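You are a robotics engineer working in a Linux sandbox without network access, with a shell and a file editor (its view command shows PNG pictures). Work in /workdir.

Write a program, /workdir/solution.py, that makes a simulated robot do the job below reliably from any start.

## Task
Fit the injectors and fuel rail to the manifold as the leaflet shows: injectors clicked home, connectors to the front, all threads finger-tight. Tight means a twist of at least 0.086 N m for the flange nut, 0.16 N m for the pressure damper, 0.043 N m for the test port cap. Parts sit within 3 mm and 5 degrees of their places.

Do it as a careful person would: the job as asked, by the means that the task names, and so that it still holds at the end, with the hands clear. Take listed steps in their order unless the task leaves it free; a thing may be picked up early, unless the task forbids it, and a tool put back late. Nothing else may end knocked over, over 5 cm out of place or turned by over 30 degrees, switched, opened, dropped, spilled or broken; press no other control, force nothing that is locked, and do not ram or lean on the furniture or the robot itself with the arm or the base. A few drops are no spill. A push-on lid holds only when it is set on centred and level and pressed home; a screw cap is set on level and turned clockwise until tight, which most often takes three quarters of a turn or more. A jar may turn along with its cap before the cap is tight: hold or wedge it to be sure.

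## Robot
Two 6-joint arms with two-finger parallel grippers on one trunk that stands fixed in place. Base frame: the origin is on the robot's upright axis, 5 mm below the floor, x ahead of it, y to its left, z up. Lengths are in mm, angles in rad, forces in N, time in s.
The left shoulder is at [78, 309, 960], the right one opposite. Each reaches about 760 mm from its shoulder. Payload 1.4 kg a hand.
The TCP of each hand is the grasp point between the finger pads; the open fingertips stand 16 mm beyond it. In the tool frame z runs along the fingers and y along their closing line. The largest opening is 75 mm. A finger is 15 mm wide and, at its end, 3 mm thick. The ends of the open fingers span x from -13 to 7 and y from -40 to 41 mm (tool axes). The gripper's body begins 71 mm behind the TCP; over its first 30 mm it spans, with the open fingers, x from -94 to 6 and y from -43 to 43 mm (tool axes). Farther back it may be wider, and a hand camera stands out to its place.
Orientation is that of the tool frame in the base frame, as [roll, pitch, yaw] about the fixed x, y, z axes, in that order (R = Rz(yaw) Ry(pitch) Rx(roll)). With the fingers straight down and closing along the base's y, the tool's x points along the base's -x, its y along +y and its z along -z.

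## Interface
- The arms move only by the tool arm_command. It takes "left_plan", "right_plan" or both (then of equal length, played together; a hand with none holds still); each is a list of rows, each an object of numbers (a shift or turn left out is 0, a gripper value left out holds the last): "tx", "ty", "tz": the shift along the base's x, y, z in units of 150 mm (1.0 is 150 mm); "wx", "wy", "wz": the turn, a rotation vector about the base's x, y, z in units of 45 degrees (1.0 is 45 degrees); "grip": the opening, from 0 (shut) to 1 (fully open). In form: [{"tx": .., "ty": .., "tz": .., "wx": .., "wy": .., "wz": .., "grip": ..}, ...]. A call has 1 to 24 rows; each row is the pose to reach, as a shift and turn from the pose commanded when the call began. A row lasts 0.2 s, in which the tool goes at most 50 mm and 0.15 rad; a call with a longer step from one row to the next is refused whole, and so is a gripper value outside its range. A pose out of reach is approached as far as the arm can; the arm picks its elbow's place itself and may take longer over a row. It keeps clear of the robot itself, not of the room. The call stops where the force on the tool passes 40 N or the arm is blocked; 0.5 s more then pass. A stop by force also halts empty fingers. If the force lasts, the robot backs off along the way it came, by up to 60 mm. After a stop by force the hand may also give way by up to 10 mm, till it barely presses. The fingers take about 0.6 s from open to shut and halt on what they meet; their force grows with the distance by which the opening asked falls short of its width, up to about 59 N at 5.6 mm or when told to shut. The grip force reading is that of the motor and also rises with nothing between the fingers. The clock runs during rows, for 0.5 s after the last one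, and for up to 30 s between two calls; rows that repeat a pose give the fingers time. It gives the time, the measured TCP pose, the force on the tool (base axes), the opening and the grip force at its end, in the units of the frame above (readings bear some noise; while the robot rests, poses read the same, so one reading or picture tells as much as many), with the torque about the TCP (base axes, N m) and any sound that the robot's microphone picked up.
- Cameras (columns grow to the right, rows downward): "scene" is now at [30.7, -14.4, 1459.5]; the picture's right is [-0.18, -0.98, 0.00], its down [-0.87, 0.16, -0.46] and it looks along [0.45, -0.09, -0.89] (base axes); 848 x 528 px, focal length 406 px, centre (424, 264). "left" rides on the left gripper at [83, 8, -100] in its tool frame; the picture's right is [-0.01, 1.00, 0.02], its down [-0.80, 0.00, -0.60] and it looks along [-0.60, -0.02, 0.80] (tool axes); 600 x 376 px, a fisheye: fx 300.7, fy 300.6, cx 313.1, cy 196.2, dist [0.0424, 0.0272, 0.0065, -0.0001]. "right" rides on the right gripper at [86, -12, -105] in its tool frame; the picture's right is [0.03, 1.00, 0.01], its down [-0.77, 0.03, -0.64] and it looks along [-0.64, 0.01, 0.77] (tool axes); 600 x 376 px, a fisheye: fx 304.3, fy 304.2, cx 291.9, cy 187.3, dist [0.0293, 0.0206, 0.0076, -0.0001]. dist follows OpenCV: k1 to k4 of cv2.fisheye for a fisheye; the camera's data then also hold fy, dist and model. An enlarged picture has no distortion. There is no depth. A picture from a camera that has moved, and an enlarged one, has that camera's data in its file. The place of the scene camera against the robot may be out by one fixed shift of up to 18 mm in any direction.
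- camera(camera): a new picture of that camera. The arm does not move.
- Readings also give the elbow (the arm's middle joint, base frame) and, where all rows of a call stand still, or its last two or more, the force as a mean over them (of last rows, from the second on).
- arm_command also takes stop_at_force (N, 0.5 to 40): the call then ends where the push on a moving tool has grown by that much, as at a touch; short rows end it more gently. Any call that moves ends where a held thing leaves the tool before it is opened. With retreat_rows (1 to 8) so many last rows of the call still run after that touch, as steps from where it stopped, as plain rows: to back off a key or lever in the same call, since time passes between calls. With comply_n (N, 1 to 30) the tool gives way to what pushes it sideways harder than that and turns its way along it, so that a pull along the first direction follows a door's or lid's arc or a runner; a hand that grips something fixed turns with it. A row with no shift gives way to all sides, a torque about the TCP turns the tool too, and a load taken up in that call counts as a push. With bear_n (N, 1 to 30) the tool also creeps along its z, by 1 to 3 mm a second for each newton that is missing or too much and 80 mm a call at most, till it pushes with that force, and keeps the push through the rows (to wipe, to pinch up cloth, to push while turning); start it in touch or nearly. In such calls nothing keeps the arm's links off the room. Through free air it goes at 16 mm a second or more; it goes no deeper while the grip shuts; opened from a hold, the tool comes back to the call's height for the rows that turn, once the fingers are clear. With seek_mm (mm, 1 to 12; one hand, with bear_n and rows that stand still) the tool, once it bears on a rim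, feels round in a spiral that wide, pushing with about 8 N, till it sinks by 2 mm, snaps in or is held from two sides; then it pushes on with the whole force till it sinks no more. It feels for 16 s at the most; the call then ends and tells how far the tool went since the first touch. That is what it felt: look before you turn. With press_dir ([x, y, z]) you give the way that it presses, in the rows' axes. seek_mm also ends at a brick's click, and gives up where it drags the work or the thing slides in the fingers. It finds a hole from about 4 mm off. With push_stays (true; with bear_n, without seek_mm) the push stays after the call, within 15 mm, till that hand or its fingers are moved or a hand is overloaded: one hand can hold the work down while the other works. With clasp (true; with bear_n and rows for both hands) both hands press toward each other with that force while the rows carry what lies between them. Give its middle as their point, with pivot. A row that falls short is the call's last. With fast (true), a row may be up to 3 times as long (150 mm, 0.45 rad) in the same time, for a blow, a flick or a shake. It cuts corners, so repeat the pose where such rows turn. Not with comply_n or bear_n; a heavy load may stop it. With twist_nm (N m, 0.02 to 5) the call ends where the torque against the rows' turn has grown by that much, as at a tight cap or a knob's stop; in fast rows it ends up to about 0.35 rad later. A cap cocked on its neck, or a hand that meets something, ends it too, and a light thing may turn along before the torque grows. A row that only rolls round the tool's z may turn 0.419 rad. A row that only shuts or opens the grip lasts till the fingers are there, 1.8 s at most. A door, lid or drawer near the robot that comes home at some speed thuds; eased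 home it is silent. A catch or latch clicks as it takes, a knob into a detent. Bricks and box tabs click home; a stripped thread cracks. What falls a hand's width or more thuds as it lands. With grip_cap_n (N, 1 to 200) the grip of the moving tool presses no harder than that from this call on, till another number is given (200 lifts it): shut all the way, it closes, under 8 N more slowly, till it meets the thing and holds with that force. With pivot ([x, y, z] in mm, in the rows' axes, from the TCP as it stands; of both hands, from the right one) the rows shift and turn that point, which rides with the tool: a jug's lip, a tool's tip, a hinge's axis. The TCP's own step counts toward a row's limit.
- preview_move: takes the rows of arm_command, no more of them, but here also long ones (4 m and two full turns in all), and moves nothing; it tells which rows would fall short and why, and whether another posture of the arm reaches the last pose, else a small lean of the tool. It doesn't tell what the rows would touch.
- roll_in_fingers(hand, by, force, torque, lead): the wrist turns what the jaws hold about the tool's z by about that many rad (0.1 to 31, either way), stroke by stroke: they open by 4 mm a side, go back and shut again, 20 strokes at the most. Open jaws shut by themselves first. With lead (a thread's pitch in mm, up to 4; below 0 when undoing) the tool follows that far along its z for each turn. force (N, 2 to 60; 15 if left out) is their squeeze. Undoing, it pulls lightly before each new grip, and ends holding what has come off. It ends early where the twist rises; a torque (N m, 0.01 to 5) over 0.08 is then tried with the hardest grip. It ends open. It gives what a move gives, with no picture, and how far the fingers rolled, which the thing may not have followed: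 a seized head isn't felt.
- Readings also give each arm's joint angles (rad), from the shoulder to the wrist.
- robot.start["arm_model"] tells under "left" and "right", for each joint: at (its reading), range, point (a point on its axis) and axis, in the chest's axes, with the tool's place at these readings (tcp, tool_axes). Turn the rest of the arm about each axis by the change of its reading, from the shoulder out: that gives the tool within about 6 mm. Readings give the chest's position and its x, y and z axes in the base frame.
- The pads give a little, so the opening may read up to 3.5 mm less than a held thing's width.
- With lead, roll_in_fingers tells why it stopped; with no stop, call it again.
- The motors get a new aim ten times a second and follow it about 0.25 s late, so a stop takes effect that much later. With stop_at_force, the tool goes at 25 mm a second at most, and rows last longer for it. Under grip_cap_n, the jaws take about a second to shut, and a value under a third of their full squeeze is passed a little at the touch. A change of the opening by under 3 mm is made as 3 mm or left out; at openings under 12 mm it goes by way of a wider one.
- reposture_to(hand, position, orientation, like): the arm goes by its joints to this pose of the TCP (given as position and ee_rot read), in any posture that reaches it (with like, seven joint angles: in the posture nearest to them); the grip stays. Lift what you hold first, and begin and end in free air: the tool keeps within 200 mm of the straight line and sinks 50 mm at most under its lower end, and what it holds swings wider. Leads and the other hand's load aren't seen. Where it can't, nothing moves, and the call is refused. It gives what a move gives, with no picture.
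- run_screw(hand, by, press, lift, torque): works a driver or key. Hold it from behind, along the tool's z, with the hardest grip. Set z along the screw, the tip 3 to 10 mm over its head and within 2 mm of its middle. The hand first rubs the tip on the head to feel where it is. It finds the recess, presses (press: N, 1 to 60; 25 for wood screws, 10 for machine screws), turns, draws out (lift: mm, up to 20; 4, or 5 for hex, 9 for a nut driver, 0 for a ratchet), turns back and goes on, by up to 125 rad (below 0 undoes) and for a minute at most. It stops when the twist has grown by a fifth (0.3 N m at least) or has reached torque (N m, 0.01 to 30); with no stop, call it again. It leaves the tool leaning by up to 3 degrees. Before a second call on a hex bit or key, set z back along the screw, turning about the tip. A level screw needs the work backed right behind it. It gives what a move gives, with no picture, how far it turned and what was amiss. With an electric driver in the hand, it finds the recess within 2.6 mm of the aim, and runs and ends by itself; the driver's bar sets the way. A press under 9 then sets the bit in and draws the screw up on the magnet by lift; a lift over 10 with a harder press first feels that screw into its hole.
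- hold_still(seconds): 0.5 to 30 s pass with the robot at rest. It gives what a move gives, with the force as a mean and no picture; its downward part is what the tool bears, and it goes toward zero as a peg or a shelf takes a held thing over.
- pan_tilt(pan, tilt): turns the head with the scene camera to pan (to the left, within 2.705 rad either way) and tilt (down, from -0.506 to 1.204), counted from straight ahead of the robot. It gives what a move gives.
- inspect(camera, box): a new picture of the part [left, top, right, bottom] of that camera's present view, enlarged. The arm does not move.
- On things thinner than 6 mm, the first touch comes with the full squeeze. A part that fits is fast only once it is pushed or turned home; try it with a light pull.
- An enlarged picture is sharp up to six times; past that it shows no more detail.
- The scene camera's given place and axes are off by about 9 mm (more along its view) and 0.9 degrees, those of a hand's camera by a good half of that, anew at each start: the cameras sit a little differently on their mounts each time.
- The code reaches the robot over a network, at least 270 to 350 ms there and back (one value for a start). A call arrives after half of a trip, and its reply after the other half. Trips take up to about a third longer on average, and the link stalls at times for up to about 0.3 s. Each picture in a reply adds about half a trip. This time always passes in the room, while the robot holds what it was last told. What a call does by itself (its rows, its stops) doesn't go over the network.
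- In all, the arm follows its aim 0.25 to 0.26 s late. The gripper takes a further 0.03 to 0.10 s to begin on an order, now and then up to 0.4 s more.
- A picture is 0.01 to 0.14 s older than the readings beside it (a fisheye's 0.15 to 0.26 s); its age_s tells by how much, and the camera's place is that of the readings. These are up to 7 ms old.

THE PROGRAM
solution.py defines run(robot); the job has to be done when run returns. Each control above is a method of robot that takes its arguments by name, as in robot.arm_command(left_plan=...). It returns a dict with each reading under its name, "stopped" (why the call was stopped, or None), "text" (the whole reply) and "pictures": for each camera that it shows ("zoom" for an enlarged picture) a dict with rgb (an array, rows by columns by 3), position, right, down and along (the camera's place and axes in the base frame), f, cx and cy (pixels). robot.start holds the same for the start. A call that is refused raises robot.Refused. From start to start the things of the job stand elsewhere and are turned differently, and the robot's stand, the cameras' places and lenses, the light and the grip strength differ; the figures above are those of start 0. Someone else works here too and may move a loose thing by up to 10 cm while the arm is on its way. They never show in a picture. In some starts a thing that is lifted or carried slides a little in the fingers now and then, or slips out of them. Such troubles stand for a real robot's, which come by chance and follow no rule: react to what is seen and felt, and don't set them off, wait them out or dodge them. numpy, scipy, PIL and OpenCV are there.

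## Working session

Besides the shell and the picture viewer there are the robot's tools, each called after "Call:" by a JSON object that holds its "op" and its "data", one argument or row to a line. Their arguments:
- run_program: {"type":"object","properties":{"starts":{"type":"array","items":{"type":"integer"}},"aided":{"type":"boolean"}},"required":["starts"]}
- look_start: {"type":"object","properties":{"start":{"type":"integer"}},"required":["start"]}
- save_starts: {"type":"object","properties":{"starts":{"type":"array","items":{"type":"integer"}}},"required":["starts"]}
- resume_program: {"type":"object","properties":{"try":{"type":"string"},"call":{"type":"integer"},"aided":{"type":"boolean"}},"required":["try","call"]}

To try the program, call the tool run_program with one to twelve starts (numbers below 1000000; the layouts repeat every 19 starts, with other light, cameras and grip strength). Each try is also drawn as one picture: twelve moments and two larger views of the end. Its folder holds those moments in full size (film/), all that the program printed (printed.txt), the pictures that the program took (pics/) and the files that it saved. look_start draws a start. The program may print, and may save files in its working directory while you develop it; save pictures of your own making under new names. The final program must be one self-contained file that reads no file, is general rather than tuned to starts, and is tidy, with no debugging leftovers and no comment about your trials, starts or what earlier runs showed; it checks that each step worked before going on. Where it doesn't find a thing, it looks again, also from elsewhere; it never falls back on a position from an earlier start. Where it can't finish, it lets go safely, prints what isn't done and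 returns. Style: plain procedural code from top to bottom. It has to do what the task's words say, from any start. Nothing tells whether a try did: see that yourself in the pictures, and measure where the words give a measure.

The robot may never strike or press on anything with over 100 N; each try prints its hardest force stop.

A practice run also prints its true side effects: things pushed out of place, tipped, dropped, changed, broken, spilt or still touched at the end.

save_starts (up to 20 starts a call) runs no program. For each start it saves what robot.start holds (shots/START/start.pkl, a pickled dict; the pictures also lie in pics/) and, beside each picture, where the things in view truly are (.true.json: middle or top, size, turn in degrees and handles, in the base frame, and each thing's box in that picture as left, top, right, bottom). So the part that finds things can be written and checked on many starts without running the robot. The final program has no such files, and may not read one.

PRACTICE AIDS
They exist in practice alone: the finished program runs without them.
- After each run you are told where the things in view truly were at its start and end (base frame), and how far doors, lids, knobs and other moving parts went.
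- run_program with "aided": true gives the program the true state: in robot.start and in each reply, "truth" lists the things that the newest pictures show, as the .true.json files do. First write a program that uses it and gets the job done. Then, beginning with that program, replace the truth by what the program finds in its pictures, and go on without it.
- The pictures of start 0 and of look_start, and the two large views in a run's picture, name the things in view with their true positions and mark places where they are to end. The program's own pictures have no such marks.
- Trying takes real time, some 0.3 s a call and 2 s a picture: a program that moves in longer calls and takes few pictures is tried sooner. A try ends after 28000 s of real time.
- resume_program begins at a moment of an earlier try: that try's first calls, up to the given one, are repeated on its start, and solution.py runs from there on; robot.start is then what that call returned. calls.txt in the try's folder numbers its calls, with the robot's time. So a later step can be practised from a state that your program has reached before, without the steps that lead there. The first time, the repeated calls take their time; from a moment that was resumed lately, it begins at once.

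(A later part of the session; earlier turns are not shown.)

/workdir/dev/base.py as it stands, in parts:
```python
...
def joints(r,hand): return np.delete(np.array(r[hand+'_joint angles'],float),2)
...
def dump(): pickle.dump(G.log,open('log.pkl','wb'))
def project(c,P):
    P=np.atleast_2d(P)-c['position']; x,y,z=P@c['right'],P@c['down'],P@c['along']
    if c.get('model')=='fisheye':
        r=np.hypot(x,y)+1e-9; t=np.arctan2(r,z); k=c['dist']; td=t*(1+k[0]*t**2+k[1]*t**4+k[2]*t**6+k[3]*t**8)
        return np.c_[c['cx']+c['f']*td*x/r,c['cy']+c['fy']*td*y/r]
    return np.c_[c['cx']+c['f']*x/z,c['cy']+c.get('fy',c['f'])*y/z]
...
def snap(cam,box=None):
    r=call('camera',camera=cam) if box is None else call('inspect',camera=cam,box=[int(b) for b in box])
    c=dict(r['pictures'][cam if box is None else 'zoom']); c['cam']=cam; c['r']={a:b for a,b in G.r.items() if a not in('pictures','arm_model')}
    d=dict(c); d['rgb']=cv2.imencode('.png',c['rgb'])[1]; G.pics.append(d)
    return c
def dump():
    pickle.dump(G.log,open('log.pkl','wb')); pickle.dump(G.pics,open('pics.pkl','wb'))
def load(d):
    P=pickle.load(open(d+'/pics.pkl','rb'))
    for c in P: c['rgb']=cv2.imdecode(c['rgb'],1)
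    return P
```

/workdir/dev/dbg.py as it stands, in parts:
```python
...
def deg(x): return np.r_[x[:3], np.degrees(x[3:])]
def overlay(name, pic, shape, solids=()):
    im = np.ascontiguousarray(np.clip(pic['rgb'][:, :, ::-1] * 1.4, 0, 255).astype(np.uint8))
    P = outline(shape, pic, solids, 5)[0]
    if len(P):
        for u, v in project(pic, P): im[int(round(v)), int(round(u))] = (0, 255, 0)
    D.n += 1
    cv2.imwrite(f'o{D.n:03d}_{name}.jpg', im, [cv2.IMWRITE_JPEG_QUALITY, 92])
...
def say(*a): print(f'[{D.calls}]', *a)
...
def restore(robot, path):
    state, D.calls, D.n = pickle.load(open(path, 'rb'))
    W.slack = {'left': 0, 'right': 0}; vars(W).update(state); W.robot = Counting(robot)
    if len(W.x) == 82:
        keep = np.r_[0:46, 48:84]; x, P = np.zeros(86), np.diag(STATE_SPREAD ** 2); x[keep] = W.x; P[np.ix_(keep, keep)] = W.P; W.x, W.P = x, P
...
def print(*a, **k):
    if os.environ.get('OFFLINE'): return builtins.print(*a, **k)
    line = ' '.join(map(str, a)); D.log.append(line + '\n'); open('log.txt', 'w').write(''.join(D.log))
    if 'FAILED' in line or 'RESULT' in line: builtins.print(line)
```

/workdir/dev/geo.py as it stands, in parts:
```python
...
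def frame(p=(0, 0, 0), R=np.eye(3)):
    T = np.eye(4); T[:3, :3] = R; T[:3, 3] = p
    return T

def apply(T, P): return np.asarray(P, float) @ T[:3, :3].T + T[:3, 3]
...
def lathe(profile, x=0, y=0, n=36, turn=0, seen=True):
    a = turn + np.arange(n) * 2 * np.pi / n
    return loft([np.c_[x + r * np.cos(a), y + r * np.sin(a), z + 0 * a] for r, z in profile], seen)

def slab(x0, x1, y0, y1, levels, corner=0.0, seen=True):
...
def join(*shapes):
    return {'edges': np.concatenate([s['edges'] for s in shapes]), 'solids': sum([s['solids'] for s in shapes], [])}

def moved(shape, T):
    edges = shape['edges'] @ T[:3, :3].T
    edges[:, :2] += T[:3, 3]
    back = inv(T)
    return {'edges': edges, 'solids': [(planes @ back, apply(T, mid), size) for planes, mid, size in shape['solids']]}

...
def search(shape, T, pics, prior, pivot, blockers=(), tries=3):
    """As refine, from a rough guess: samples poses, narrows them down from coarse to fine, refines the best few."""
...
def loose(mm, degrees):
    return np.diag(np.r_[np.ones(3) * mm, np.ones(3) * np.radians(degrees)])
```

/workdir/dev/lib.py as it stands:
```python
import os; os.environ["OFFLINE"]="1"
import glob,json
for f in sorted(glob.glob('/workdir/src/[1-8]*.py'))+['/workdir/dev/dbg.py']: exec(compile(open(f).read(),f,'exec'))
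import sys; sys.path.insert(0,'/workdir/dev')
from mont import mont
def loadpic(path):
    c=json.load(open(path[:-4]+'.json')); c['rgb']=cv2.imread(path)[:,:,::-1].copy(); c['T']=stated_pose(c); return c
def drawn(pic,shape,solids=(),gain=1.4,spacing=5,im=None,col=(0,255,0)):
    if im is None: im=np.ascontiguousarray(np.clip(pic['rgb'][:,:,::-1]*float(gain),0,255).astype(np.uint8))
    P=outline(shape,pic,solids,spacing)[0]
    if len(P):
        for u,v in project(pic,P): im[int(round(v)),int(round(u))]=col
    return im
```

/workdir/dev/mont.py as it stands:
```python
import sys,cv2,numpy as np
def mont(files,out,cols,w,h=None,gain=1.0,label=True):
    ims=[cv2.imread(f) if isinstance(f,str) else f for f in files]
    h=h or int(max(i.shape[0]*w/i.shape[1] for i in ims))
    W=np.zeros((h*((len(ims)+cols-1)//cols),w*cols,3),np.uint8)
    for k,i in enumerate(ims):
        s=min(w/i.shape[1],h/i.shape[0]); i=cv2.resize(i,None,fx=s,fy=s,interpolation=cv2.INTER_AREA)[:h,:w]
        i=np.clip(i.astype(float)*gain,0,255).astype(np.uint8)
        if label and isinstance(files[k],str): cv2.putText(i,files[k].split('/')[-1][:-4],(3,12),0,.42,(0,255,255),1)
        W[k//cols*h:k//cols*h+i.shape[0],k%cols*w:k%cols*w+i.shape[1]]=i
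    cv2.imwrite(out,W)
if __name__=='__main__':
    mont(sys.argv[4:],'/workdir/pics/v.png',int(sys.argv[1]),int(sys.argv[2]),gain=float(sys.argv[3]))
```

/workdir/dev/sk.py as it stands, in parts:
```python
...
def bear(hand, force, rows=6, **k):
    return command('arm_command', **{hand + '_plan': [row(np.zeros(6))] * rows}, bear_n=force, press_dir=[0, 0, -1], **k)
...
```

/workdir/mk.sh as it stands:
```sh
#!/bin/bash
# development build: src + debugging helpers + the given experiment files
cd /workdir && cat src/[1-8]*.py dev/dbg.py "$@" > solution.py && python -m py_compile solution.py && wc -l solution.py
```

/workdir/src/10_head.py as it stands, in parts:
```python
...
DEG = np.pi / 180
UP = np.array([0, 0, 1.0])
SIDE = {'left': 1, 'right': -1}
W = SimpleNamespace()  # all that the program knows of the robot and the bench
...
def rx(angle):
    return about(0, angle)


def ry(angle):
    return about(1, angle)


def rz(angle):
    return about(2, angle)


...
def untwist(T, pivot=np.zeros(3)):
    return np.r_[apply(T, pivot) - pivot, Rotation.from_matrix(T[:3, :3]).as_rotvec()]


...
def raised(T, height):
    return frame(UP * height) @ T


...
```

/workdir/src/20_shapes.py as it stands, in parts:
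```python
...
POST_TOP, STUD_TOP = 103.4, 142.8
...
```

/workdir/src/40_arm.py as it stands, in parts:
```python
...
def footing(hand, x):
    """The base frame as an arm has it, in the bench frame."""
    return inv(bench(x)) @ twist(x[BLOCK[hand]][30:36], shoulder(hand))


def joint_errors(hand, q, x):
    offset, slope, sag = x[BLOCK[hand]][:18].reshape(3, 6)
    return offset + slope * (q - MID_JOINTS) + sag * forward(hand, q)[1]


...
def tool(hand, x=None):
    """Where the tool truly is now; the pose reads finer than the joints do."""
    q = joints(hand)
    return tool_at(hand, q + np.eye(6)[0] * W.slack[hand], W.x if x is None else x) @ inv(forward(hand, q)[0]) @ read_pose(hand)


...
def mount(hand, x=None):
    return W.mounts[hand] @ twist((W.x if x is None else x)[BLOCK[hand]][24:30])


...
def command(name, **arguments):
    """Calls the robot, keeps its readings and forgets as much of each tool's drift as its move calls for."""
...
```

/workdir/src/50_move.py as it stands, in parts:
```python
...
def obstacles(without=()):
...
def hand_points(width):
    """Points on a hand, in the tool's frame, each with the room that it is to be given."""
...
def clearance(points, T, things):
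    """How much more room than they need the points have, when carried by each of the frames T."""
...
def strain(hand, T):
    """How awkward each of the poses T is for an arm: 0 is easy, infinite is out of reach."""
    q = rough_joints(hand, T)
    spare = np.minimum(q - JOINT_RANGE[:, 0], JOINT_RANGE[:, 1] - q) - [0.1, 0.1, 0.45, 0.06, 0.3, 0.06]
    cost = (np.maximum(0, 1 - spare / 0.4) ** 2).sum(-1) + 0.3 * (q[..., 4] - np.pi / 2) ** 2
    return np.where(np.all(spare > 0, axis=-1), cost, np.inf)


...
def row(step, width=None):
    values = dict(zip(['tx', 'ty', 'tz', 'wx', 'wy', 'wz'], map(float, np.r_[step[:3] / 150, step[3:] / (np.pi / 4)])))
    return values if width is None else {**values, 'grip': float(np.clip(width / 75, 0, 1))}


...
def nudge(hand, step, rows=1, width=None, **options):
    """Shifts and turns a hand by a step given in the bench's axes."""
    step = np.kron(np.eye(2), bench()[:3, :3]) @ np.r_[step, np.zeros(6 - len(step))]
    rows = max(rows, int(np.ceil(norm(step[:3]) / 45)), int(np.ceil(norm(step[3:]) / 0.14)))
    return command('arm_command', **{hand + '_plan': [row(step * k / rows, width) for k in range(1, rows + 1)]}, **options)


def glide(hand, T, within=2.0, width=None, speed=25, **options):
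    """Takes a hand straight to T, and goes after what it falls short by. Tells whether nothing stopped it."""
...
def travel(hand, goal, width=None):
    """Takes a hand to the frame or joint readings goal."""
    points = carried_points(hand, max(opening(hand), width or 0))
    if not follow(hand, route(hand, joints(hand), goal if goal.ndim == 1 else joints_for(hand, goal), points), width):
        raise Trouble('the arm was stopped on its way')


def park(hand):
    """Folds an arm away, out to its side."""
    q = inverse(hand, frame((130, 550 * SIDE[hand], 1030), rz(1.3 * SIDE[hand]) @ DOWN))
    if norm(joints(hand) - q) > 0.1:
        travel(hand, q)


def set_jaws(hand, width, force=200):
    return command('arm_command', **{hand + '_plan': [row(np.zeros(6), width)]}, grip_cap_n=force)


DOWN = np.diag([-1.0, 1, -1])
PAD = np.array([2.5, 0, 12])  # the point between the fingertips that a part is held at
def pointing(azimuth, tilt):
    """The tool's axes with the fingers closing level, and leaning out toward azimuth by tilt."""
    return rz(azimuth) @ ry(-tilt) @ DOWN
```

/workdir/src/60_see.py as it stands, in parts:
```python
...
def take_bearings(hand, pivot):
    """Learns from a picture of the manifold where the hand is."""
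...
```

```bash
cd /workdir && cat > dev/x8.py <<'EOF'
def main(robot):
    restore(robot, '/workdir/data/cal4.pkl'); hand = 'left'; set_jaws(hand, 27); out = []; pics = []
    for tilt, lean in [(0, 0), (45, 0), (52, 0), (60, 0), (70, 0), (82, 0), (55, 20), (55, -20), (60, 45), (60, -45), (-45, 0), (-60, 0), (-72, 0), (-50, 35), (0, 55), (0, 72), (30, 65), (30, -65)]:
        Ts = np.array([frame(np.array([x, 355, 0]) - R @ PAD, R) for a in np.arange(72) * 5 * DEG for x in (40, 70, 100) for R in [rz(a) @ rx(lean * DEG) @ ry(-tilt * DEG) @ DOWN]])
        low = apply(Ts[0], hand_points(27)[:, :3])[:, 2].min()
        Ts = raised(Ts, -low)
        cost = np.maximum(strain(hand, raised(Ts, -15)), strain(hand, raised(Ts, 20))) + np.where(clearance(hand_points(27), raised(Ts, 30), obstacles() + [0, 0, 0, 0, 0, 45]) > 5, 0, np.inf)
        if cost.min() == np.inf: say(tilt, lean, 'unreachable'); continue
        T = Ts[cost.argmin()]
        try: travel(hand, raised(T, 18))
        except Trouble as e: say(tilt, lean, e); continue
        glide(hand, raised(T, 12), 2)
        r = command('arm_command', **{hand + '_plan': [row(np.zeros(6))] * 16}, bear_n=3, press_dir=[0, 0, -1])
        Tc = tool(hand); P = apply(Tc, hand_points(27)[:, :3]); i = P[:, 2].argmin()
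        say(tilt, lean, 'pad z', round(apply(Tc, PAD)[2], 1), 'model low', round(P[i, 2], 1), hand_points(27)[i, :3], 'up in tool', Tc[2, :3], 'tcp z', round(Tc[2, 3], 1), 'F', r[hand + '_ft_force'], r[hand + '_ft_torque'])
        out.append(Tc)
        pic = snap('scene', apply(Tc, (0, 0, -80)), 330); pics.append({**pic, 'tool': tool(hand), 'q': joints(hand)})
        nudge(hand, UP * 45, 2)
    pickle.dump((out, pics), open('touch.pkl', 'wb'))
EOF
./mk.sh dev/sk.py dev/x8.py
```

```text
1081 solution.py
```

Call:
{"op": "resume_program", "data": {
  "try": "021_start4",
  "call": 59
}}

```text
start 4: the program ran to its end; ended at 270 s after 85 calls; force stops 0; side effects: none; picture: runs/032_start4/film.png
truly, at the start (base frame, mm): injector seal middle [435.0, -188.0, 749.0], turned -23.0 degrees; injector seal middle [370.0, -321.0, 749.0], turned 144.0 degrees; injector seal middle [607.0, 305.0, 749.0], turned -89.0 degrees; injector seal middle [453.0, -264.0, 749.0], turned 109.0 degrees; fuel rail middle [331.0, 50.0, 771.0], turned -91.0 degrees; rail spacer middle [620.0, -113.0, 755.0], turned -72.0 degrees; orange injector middle [367.0, 297.0, 785.0], turned -161.0 degrees; orange injector middle [415.0, 297.0, 785.0], turned -173.0 degrees; orange injector middle [458.0, 296.0, 785.0], turned -155.0 degrees; orange injector middle [506.0, 296.0, 785.0], turned -169.0 degrees; flange nut middle [568.0, 496.0, 748.0], turned 116.0 degrees; flange nut middle [360.0, 474.0, 748.0], turned -111.0 degrees; pressure damper middle [566.0, -135.0, 761.0], turned -78.0 degrees; test port cap middle [389.0, 456.0, 751.0], turned -155.0 degrees
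truly, at the end (base frame, mm): injector seal middle [435.0, -188.0, 749.0], turned -23.0 degrees; injector seal middle [370.0, -321.0, 749.0], turned 144.0 degrees; injector seal middle [607.0, 305.0, 749.0], turned -89.0 degrees; injector seal middle [453.0, -264.0, 749.0], turned 109.0 degrees; fuel rail middle [331.0, 50.0, 771.0], turned -91.0 degrees; rail spacer middle [620.0, -113.0, 755.0], turned -72.0 degrees; orange injector middle [367.0, 297.0, 785.0], turned -161.0 degrees; orange injector middle [415.0, 297.0, 785.0], turned -173.0 degrees; orange injector middle [458.0, 296.0, 785.0], turned -155.0 degrees; orange injector middle [506.0, 296.0, 785.0], turned -169.0 degrees; flange nut middle [568.0, 496.0, 748.0], turned 116.0 degrees; flange nut middle [360.0, 474.0, 748.0], turned -111.0 degrees; pressure damper middle [566.0, -135.0, 761.0], turned -78.0 degrees; test port cap middle [389.0, 456.0, 751.0], turned -155.0 degrees; leaflet middle [792.0, 67.0, 875.0], turned -91.0 degrees
```

```bash
cd /workdir; cat runs/032_start4/log.txt; ls runs/032_start4/pics | tail -20
```

```text
[63] 0 0 pad z 2.2 model low -1.9 [ 7.  15.5 16. ] up in tool [-0. -0. -1.] tcp z 14.2 F [-2.0, -1.1, 4.7] [0.04, 0.06, 0.01]
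[68] 45 0 pad z 4.2 model low -1.8 [  7.  -15.5  16. ] up in tool [-0.71  0.   -0.71] tcp z 14.5 F [0.8, -0.4, -0.8] [-0.01, 0.02, 0.0]
[74] 52 0 pad z 4.1 model low -18.7 [106.  30. -84.] up in tool [-0.79 -0.   -0.61] tcp z 13.5 F [-2.1, -0.2, 1.8] [0.04, -0.01, 0.02]
[79] 60 0 pad z 24.4 model low -18.4 [106.  30. -84.] up in tool [-0.87 -0.   -0.49] tcp z 32.5 F [2.4, 0.3, -3.3] [0.05, -0.07, -0.04]
[84] 70 0 pad z 51.8 model low -13.2 [106.  30. -84.] up in tool [-0.94 -0.01 -0.34] tcp z 58.3 F [0.2, -0.8, 1.0] [-0.01, 0.03, 0.01]
[86] 82 0 unreachable
[89] 55 20 pad z 7.8 model low -30.9 [106. -30. -84.] up in tool [-0.77  0.35 -0.53] tcp z 16.2 F [-6.5, -1.2, 7.0] [-0.09, 0.11, -0.05]
[94] 55 -20 pad z 7.2 model low -32.5 [106.  30. -84.] up in tool [-0.77 -0.35 -0.53] tcp z 15.5 F [-5.4, 1.9, 12.1] [-0.03, 1.55, -0.45]
[99] 60 45 pad z 12.5 model low -38.2 [106. -30. -84.] up in tool [-0.61  0.71 -0.35] tcp z 18.2 F [-1.2, 0.0, 2.4] [0.12, 0.15, 0.08]
[104] 60 -45 pad z 21.9 model low -27.8 [106.  30. -84.] up in tool [-0.6  -0.72 -0.35] tcp z 27.6 F [-0.4, 1.2, 3.5] [-0.02, 0.62, -0.29]
[109] -45 0 pad z 22.1 model low 10.2 [-94. -43. -68.] up in tool [ 0.71  0.01 -0.71] tcp z 28.9 F [-0.2, 1.0, 4.9] [0.62, 0.12, 0.1]
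[114] -60 0 pad z 52.4 model low 6.3 [-94. -43. -68.] up in tool [ 0.88  0.   -0.48] tcp z 56.0 F [-1.7, -1.4, 3.7] [0.15, 0.05, 0.09]
[119] -72 0 pad z 72.2 model low 2.4 [-94. -43. -68.] up in tool [ 0.96  0.   -0.29] tcp z 73.2 F [-3.0, -0.9, 6.5] [0.46, 0.25, 0.18]
[124] -50 35 pad z 46.4 model low 3.5 [-94. -43. -68.] up in tool [ 0.62  0.58 -0.52] tcp z 51.2 F [1.1, 2.0, 5.9] [0.59, 0.32, -0.11]
[131] 0 55 pad z 12.4 model low -2.8 [ -5.  -15.5  16. ] up in tool [ 0.01  0.83 -0.56] tcp z 19.1 F [-5.8, 0.0, 6.1] [-0.07, 0.13, -0.03]
[133] 0 72 unreachable
[136] 30 65 pad z 13.2 model low -3.3 [  7.  -15.5  16. ] up in tool [-0.2   0.92 -0.33] tcp z 17.6 F [-3.5, -1.0, 4.7] [-0.02, 0.04, -0.03]
[142] 30 -65 pad z 12.8 model low -3.7 [ 7.  15.5 16. ] up in tool [-0.21 -0.92 -0.34] tcp z 17.4 F [-4.4, 0.7, 5.5] [0.02, 0.02, 0.02]
[144] CHECKPOINT end real 112
119_zoom.json
119_zoom.png
125_zoom.json
125_zoom.png
131_zoom.json
131_zoom.png
137_zoom.json
137_zoom.png
142_zoom.json
142_zoom.png
148_zoom.json
148_zoom.png
154_zoom.json
154_zoom.png
162_zoom.json
162_zoom.png
168_zoom.json
168_zoom.png
175_zoom.json
175_zoom.png
```

```bash
cd /workdir && cat > dev/p3.py <<'EOF'
exec(open('/workdir/dev/lib.py').read())
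restore(SimpleNamespace(start=None),'/workdir/runs/032_start4/ck_end.pkl')
print(mount('left'))
out,pics=pickle.load(open('/workdir/runs/032_start4/touch.pkl','rb')); ims=[]
for T,pic in zip(out,pics):
    print(T[2,:3], 'cam z', (T@mount('left'))[:3,3])
    im=np.ascontiguousarray(np.clip((pic['rgb'][:,:,::-1]/255.)**0.55*300,0,255).astype(np.uint8))
    for u,v in project(pic,apply(pic['tool'],hand_points(27)[:,:3])): cv2.circle(im,(int(u),int(v)),1,(0,255,0),-1)
    u,v=project(pic,(pic['tool']@mount('left'))[:3,3])[0]; cv2.circle(im,(int(u),int(v)),3,(0,0,255),-1)
    ims.append(im)
mont([ims[i] for i in (2,6,7,8,14,15)],'/workdir/pics/v.png',2,800)
EOF
python dev/p3.py
```

```text
[[  -0.17   -0.81   -0.56   86.03]
 [   0.98   -0.17   -0.06   -0.84]
 [  -0.05   -0.56    0.83 -101.68]
 [   0.      0.      0.      1.  ]]
[-0. -0. -1.] cam z [ 57.11 426.63 115.82]
[-0.71  0.   -0.71] cam z [-37.09 330.72  25.87]
[-0.79 -0.   -0.61] cam z [-38.03 330.2    7.92]
[-0.87 -0.   -0.49] cam z [-38.98 354.65   7.78]
[-0.94 -0.01 -0.34] cam z [-35.25 353.44  12.05]
[-0.77  0.35 -0.53] cam z [-39.82 343.13   4.06]
[-0.77 -0.35 -0.53] cam z [-37.18 328.4    3.15]
[-0.61  0.71 -0.35] cam z [ 17.97 468.61   0.86]
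[-0.6  -0.72 -0.35] cam z [-38.14 329.84  12.56]
[ 0.71  0.01 -0.71] cam z [ 35.17 375.69 161.57]
[ 0.88  0.   -0.48] cam z [ 46.25 409.18 180.36]
[ 0.96  0.   -0.29] cam z [ 28.05 429.47 184.73]
[ 0.62  0.58 -0.52] cam z [110.01 432.33 157.28]
[ 0.01  0.83 -0.56] cam z [ 43.33 465.97  76.09]
[-0.2   0.92 -0.33] cam z [ 30.82 473.05  33.78]
[-0.21 -0.92 -0.34] cam z [-33.95 323.93  34.81]
```

View /workdir/pics/v.png

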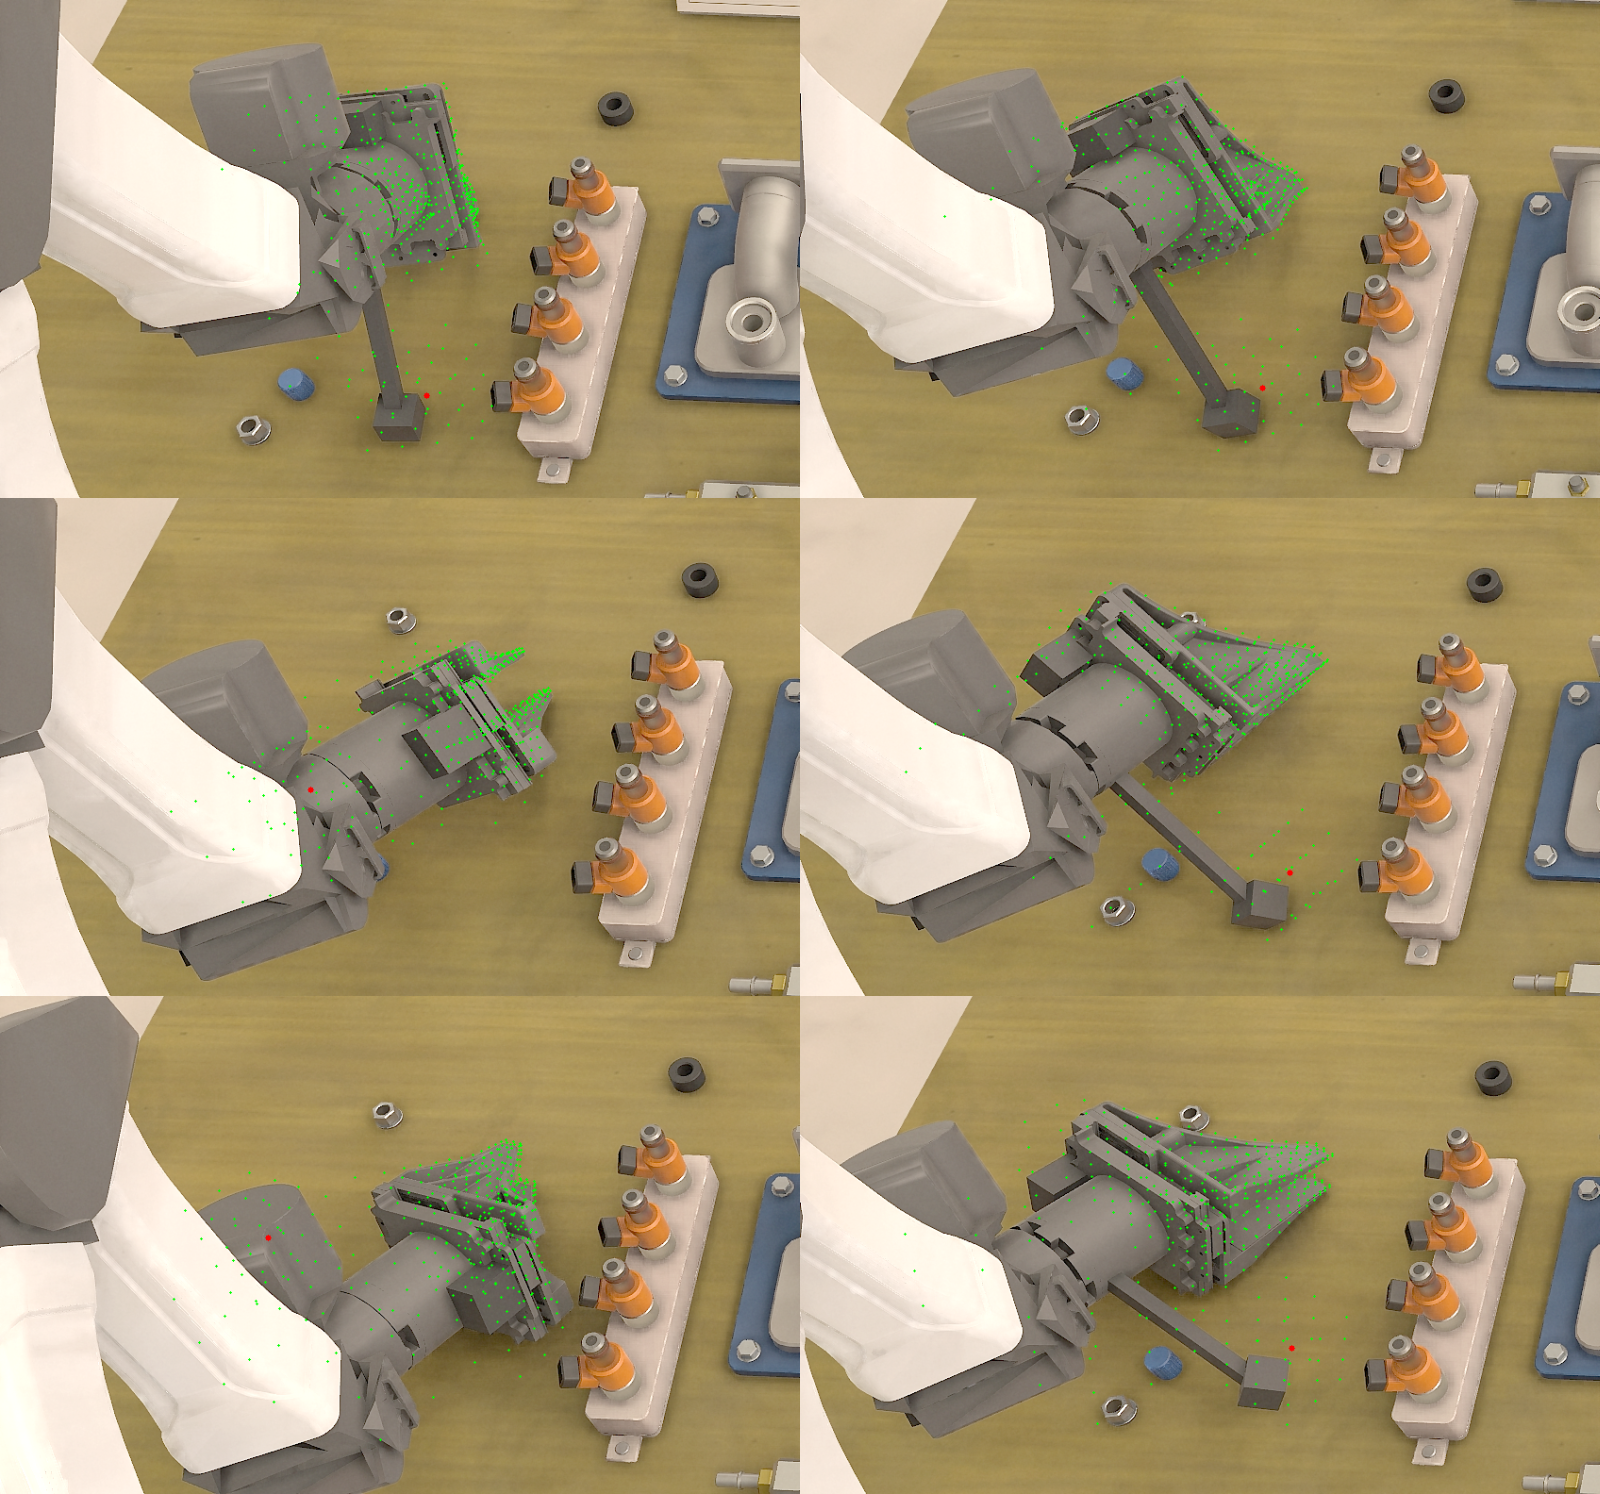

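```bash
cd /workdir && cat > dev/p4.py <<'EOF'
exec(open('/workdir/dev/lib.py').read())
restore(SimpleNamespace(start=None),'/workdir/runs/032_start4/ck_end.pkl')
out,pics=pickle.load(open('/workdir/runs/032_start4/touch.pkl','rb'))
tp=[{**p,'T':inv(p['tool'])@p['T']} for p in pics]
use=[tp[i] for i in (1,2,3,4,5,6,8,15)]
M=mount('left')
best=[]
for s in (8,9,10,11):
  for d in (6,8,10):
    cube=slab(-s,s,-s,s,[(0,-d),(0,d)])
    for T0 in (M@frame((0,0,-17)),frame(apply(M,(0,0,-17)),ry(-0.64))):
        f=search(cube,T0,use,loose(4,6),T0[:3,3]); best.append((f.quality,s,d,f.T))
for q,s,d,T in sorted(best,key=lambda b:-b[0])[:4]: print(round(q,2),s,d,'\n',T[:3],'\n',(inv(M)@T)[:3])
q,s,d,T=max(best,key=lambda b:b[0]); cube=moved(slab(-s,s,-s,s,[(0,-d),(0,d)]),T)
for To in out: print(round(apply(To,cube['edges'][:,0])[:,2].min(),1),end=' ')
body=join(cube,slab(-94,6,-43,43,[(0,-90),(0,-71)]),lathe([(29,-160),(29,-90)],-44,0),slab(-98,-73,-13,13,[(0,-120),(0,-90)]))
ims=[]
for p in pics:
    qj=p['q']+joint_errors('left',p['q'],W.x); Tw=frame(apply(p['tool'],(-44,0,-166.7)),footing('left',W.x)[:3,:3]@rz(-qj[0])@ry(qj[1:4].sum()))
    im=np.ascontiguousarray(np.clip((p['rgb'][:,:,::-1]/255.)**0.55*300,0,255).astype(np.uint8))
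    drawn(p,moved(body,p['tool']),im=im,spacing=1.5)
    drawn(p,moved(join(slab(-95,-36,-31,31,[(0,-33),(0,31)],0),slab(-32,32,-40,40,[(0,-105),(0,-42)])),Tw),im=im,spacing=1.5,col=(0,0,255))
    ims.append(im)
mont([ims[i] for i in (0,2,7,9,11,13)],'/workdir/pics/v.png',2,800)
EOF
python dev/p4.py
```

```text
0.43 11 10 
 [[   0.77   -0.16   -0.62   87.61]
 [   0.15    0.99   -0.06    7.35]
 [   0.62   -0.04    0.78 -124.83]] 
 [[ -0.01   1.     0.01   8.84]
 [ -1.    -0.01   0.08  10.3 ]
 [  0.08  -0.01   1.   -20.53]]
0.42 11 10 
 [[  -0.16   -0.77   -0.62   87.64]
 [   0.99   -0.15   -0.07    7.26]
 [  -0.04   -0.62    0.78 -124.83]] 
 [[  1.     0.01   0.     8.75]
 [ -0.02   1.     0.07  10.28]
 [ -0.    -0.07   1.   -20.54]]
0.41 11 6 
 [[  -0.16   -0.77   -0.62   90.25]
 [   0.99   -0.15   -0.07    7.61]
 [  -0.04   -0.62    0.78 -127.98]] 
 [[  1.     0.01  -0.     8.79]
 [ -0.01   1.     0.08   9.87]
 [  0.    -0.08   1.   -24.63]]
0.41 11 6 
 [[   0.77   -0.15   -0.62   90.34]
 [   0.14    0.99   -0.07    7.52]
 [   0.62   -0.03    0.78 -127.98]] 
 [[ -0.03   1.     0.     8.68]
 [ -1.    -0.03   0.08   9.82]
 [  0.08   0.     1.   -24.66]]
123.8 27.6 8.3 3.8 3.2 2.8 -2.5 -2.0 -2.9 167.2 178.3 177.1 158.7 79.3 33.8 19.1 
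```

View /workdir/pics/v.png

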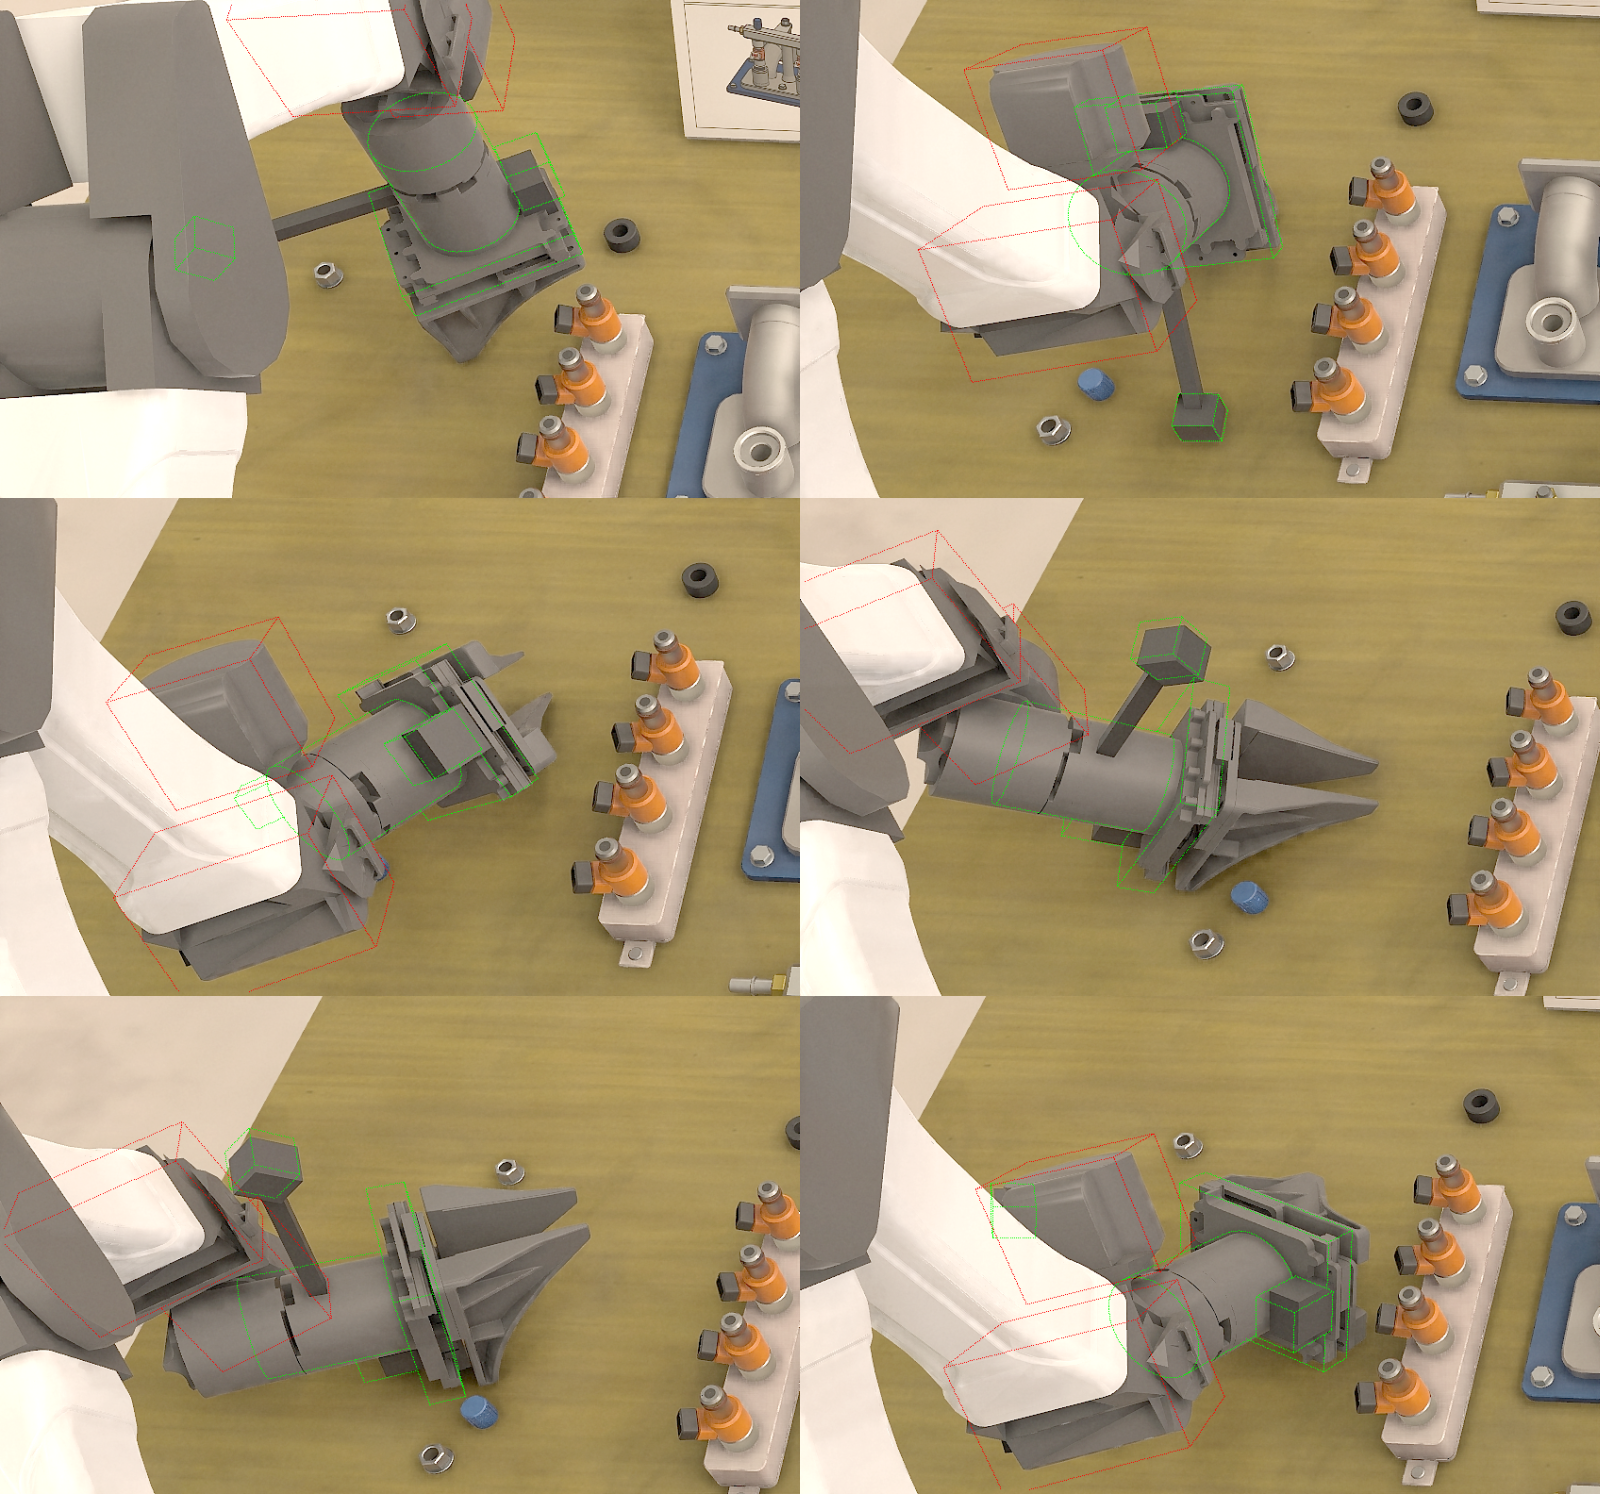

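```bash
cd /workdir && cat > dev/p5.py <<'EOF'
exec(open('/workdir/dev/lib.py').read())
for n in range(19):
    restore(SimpleNamespace(start=None),f'/workdir/data/cal{n}.pkl')
    print(n,*[f"{h} {mount(h)[:3,3].round(0)} cube {apply(mount(h),(0,0,-20)).round(0)} rot {np.degrees(Rotation.from_matrix((ry(-0.66)@rz(np.pi/2)).T@mount(h)[:3,:3]).as_rotvec()).round(0)}" for h in SIDE], W.lenses['scene']['f'], W.lenses['scene']['rgb'].shape, W.lenses['left']['f'], W.lenses['left']['rgb'].shape)
EOF
python dev/p5.py
```

```text
0 left [  89.    6. -103.] cube [ 101.    6. -119.] rot [ 1. -1. -0.] right [  91.  -15. -107.] cube [ 104.  -15. -122.] rot [-2.  1. -3.] 405.6 (528, 848, 3) 300.7 (376, 600, 3)
1 left [  82.    6. -101.] cube [  93.    8. -118.] rot [ 4. -7.  4.] right [  77.   -5. -106.] cube [  90.   -6. -121.] rot [-3.  2. -5.] 337.4 (528, 848, 3) 274.8 (376, 600, 3)
2 left [ 85.  14. -92.] cube [  97.   16. -108.] rot [ 3. -6.  2.] right [ 74.  -6. -99.] cube [  86.   -9. -114.] rot [-0.  8. -6.] 357.5 (528, 848, 3) 309.7 (376, 600, 3)
3 left [ 80.   4. -98.] cube [  92.    4. -114.] rot [ 3. -3.  5.] right [ 80. -13. -96.] cube [  92.  -15. -112.] rot [-1.  7. -9.] 365.9 (528, 848, 3) 323.9 (376, 600, 3)
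4 left [  86.   -1. -102.] cube [  97.    0. -118.] rot [ 4. -4. 10.] right [  90.  -16. -105.] cube [ 101.  -18. -122.] rot [ 4.  6. -3.] 396.6 (528, 848, 3) 297.6 (376, 600, 3)
5 left [  75.    9. -106.] cube [  87.   10. -122.] rot [ 0. -4.  7.] right [ 73. -10. -95.] cube [  86.  -11. -110.] rot [-4.  3. -3.] 361.5 (528, 848, 3) 311.9 (376, 600, 3)
6 left [  77.   13. -104.] cube [  89.   14. -120.] rot [ 0. -1.  2.] right [  92.    1. -107.] cube [ 103.   -1. -123.] rot [ 5.  6. -4.] 365.7 (528, 848, 3) 314.6 (376, 600, 3)
7 left [  89.    7. -107.] cube [ 102.    8. -123.] rot [-2. -3.  2.] right [ 69.  -9. -91.] cube [  81.  -10. -108.] rot [ 2.  0. -9.] 316.8 (528, 848, 3) 311.7 (376, 600, 3)
8 left [  72.   10. -100.] cube [  85.   12. -116.] rot [-1. -6.  7.] right [  84.  -12. -101.] cube [  95.  -12. -118.] rot [  4.  -0. -10.] 331.1 (528, 848, 3) 291.6 (376, 600, 3)
9 left [  87.   10. -109.] cube [  98.   12. -126.] rot [ 2. -6.  3.] right [  86.    2. -105.] cube [ 100.    2. -119.] rot [ -5.   1. -10.] 359.8 (528, 848, 3) 318.0 (376, 600, 3)
10 left [  77.    4. -106.] cube [  90.    6. -121.] rot [-2. -7.  9.] right [  86.  -10. -113.] cube [  99.  -12. -128.] rot [-4.  5. -2.] 428.6 (528, 848, 3) 313.3 (376, 600, 3)
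11 left [  85.    2. -106.] cube [  96.    2. -122.] rot [ 5.  1. -0.] right [  80.   -6. -107.] cube [  94.   -7. -122.] rot [-5.  2. -5.] 365.3 (528, 848, 3) 316.0 (376, 600, 3)
12 left [  79.    6. -101.] cube [  91.    7. -117.] rot [ 0. -3. 10.] right [  93.   -2. -104.] cube [ 106.   -2. -119.] rot [-1.  2. -2.] 380.7 (528, 848, 3) 320.6 (376, 600, 3)
13 left [ 71.  12. -91.] cube [  83.   13. -107.] rot [-0. -2. 10.] right [  85.   -6. -104.] cube [  96.   -7. -121.] rot [ 2.  4. -3.] 407.7 (528, 848, 3) 315.0 (376, 600, 3)
14 left [  81.   10. -100.] cube [  92.   12. -117.] rot [ 3. -6.  6.] right [  89.  -10. -106.] cube [ 102.  -12. -121.] rot [-1.  4. -2.] 434.9 (528, 848, 3) 294.0 (376, 600, 3)
15 left [  77.   11. -100.] cube [  88.   11. -117.] rot [ 5. -2.  7.] right [  88.   -7. -114.] cube [ 101.   -8. -129.] rot [-5.  2. -3.] 321.8 (528, 848, 3) 318.4 (376, 600, 3)
16 left [  79.   11. -105.] cube [  91.   13. -121.] rot [ 2. -5. 10.] right [  79.   -7. -100.] cube [  91.   -9. -116.] rot [-0.  6. -6.] 321.9 (528, 848, 3) 291.6 (376, 600, 3)
17 left [  74.   13. -101.] cube [  87.   13. -116.] rot [-3.  1. -0.] right [  74.  -15. -104.] cube [  87.  -16. -119.] rot [-4.  2. -7.] 373.6 (528, 848, 3) 297.8 (376, 600, 3)
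18 left [  82.   10. -102.] cube [  94.   12. -117.] rot [-1. -5.  3.] right [ 81. -10. -93.] cube [  93.  -11. -108.] rot [-2.  4. -9.] 438.1 (528, 848, 3) 321.2 (376, 600, 3)
```

```bash
cd /workdir && cat > dev/x9.py <<'EOF'
def which(robot):
    for n in range(19):
        restore(robot, f'/workdir/data/cal{n}.pkl')
        if abs(W.reading['time'] - robot.start['time']) < 0.06 and norm(np.subtract(W.reading['left_position'], robot.start['left_position'])) < 1: return n
def main(robot):
    restore(robot, '/workdir/data/cal13.pkl')
    cube = slab(-11, 11, -11, 11, [(0, -10), (0, 10)])
    for hand in SIDE:
        pics = []
        for a, tilt, lean, y in [(-60, 45, 0, 250), (-70, 30, -50, 100), (-50, 60, -40, 330)]:
            s = SIDE[hand]; T = frame((20, y * s, 240), rz(a * s * DEG) @ rx(lean * s * DEG) @ ry(-tilt * DEG) @ DOWN)
            if strain(hand, T) == np.inf: continue
            travel(hand, T); pic = snap('scene', apply(T, (40, 0, -100)), 200); pics.append({**pic, 'T': inv(tool(hand)) @ pic['T']})
        T0 = frame((88, 7 * s, -122), mount(hand)[:3, :3]); f = search(cube, T0, pics, loose(7, 5), T0[:3, 3])
        say(hand, len(pics), f.quality, f.T[:3, 3], deg(untwist(inv(mount(hand)) @ f.T)), mount(hand)[:3, 3]); [overlay('cube', p, moved(cube, f.T)) for p in pics]
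        park(hand)
EOF
./mk.sh dev/sk.py dev/x9.py
```

```text
1078 solution.py
```

Call:
{"op": "resume_program", "data": {
  "try": "022_start13",
  "call": 63
}}

```text
start 13: the program ran to its end; ended at 131 s after 8 calls; force stops 0; side effects: none; picture: runs/033_start13/film.png
truly, at the start (base frame, mm): injector seal middle [544.0, 277.0, 754.0], turned -76.0 degrees; injector seal middle [335.0, 572.0, 754.0], turned 20.0 degrees; injector seal middle [513.0, -194.0, 754.0], turned -178.0 degrees; injector seal middle [498.0, 393.0, 754.0], turned -166.0 degrees; fuel rail middle [342.0, 86.0, 777.0], turned -87.0 degrees; rail spacer middle [497.0, -306.0, 761.0], turned -17.0 degrees; rail spacer middle [673.0, -174.0, 761.0], turned 76.0 degrees; orange injector middle [368.0, 344.0, 790.0], turned 28.0 degrees; orange injector middle [412.0, 337.0, 790.0], turned -169.0 degrees; orange injector middle [455.0, 338.0, 790.0], turned -151.0 degrees; orange injector middle [503.0, 341.0, 790.0], turned -165.0 degrees; flange nut middle [482.0, 447.0, 753.0], turned -52.0 degrees; flange nut middle [603.0, -59.0, 753.0], turned 68.0 degrees; pressure damper middle [410.0, -172.0, 767.0], turned -159.0 degrees; test port cap middle [345.0, -112.0, 756.0], turned -155.0 degrees
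truly, at the end (base frame, mm): injector seal middle [544.0, 277.0, 754.0], turned -76.0 degrees; injector seal middle [335.0, 572.0, 754.0], turned 20.0 degrees; injector seal middle [513.0, -194.0, 754.0], turned -178.0 degrees; injector seal middle [498.0, 393.0, 754.0], turned -166.0 degrees; fuel rail middle [342.0, 86.0, 777.0], turned -87.0 degrees; rail spacer middle [497.0, -306.0, 761.0], turned -17.0 degrees; rail spacer middle [673.0, -174.0, 761.0], turned 76.0 degrees; orange injector middle [368.0, 344.0, 790.0], turned 28.0 degrees; orange injector middle [412.0, 337.0, 790.0], turned -169.0 degrees; orange injector middle [455.0, 338.0, 790.0], turned -151.0 degrees; orange injector middle [503.0, 341.0, 790.0], turned -165.0 degrees; flange nut middle [482.0, 447.0, 753.0], turned -52.0 degrees; flange nut middle [603.0, -59.0, 753.0], turned 68.0 degrees; pressure damper middle [410.0, -172.0, 767.0], turned -159.0 degrees; test port cap middle [345.0, -112.0, 756.0], turned -155.0 degrees
```

```bash
cd /workdir && cat runs/033_start13/log.txt; python dev/mont.py 3 520 1.2 runs/033_start13/o*cube*
```

```text
[65] left 1 0.4953644430385511 [  84.1     6.81 -121.56] [ -5.04   9.32 -32.02  -2.04  -1.61   1.98] [ 70.94  12.18 -90.97]
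[70] right 2 0.465995239607937 [  84.09   -6.69 -122.05] [ -0.51  10.59 -14.11  -3.25   0.64  -3.14] [  84.55   -5.65 -104.43]
[71] CHECKPOINT end real 46
```

View /workdir/pics/v.png

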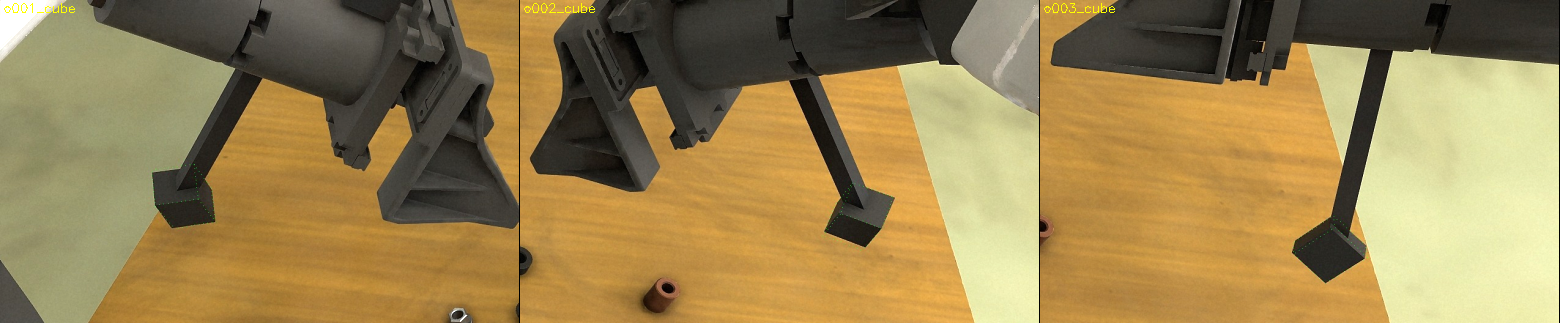

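```bash
cd /workdir && cat > dev/x9.py <<'EOF'
def main(robot):
    restore(robot, '/workdir/data/cal13.pkl'); hand = 'left'; set_jaws(hand, 0, 20)
    top = np.array([38, 88, STUD_TOP])
    for x, y, z0 in [(-25, 4, 8), (-45, 6, -6), (-68, 8, -22), (-88, 10, -38), (-30, 26, -30), (-30, 36, -40), (14, 0, -50), (45, 4, -90)]:
        R = pointing(-0.4, 0); T = frame(top - R @ (x, y, z0), R)
        if x == -25: travel(hand, raised(T, 30)); take_bearings(hand, top)
        glide(hand, frame((*T[:2, 3], tool(hand)[2, 3]), R), 3); glide(hand, T, 1)
        r = bear(hand, 4, 14); say(x, y, 'stud top in tool', apply(inv(tool(hand)), top), r[hand + '_ft_force'])
        glide(hand, frame((*T[:2, 3], 175), R), 3)
EOF
./mk.sh dev/sk.py dev/x9.py
```

```text
1071 solution.py
```

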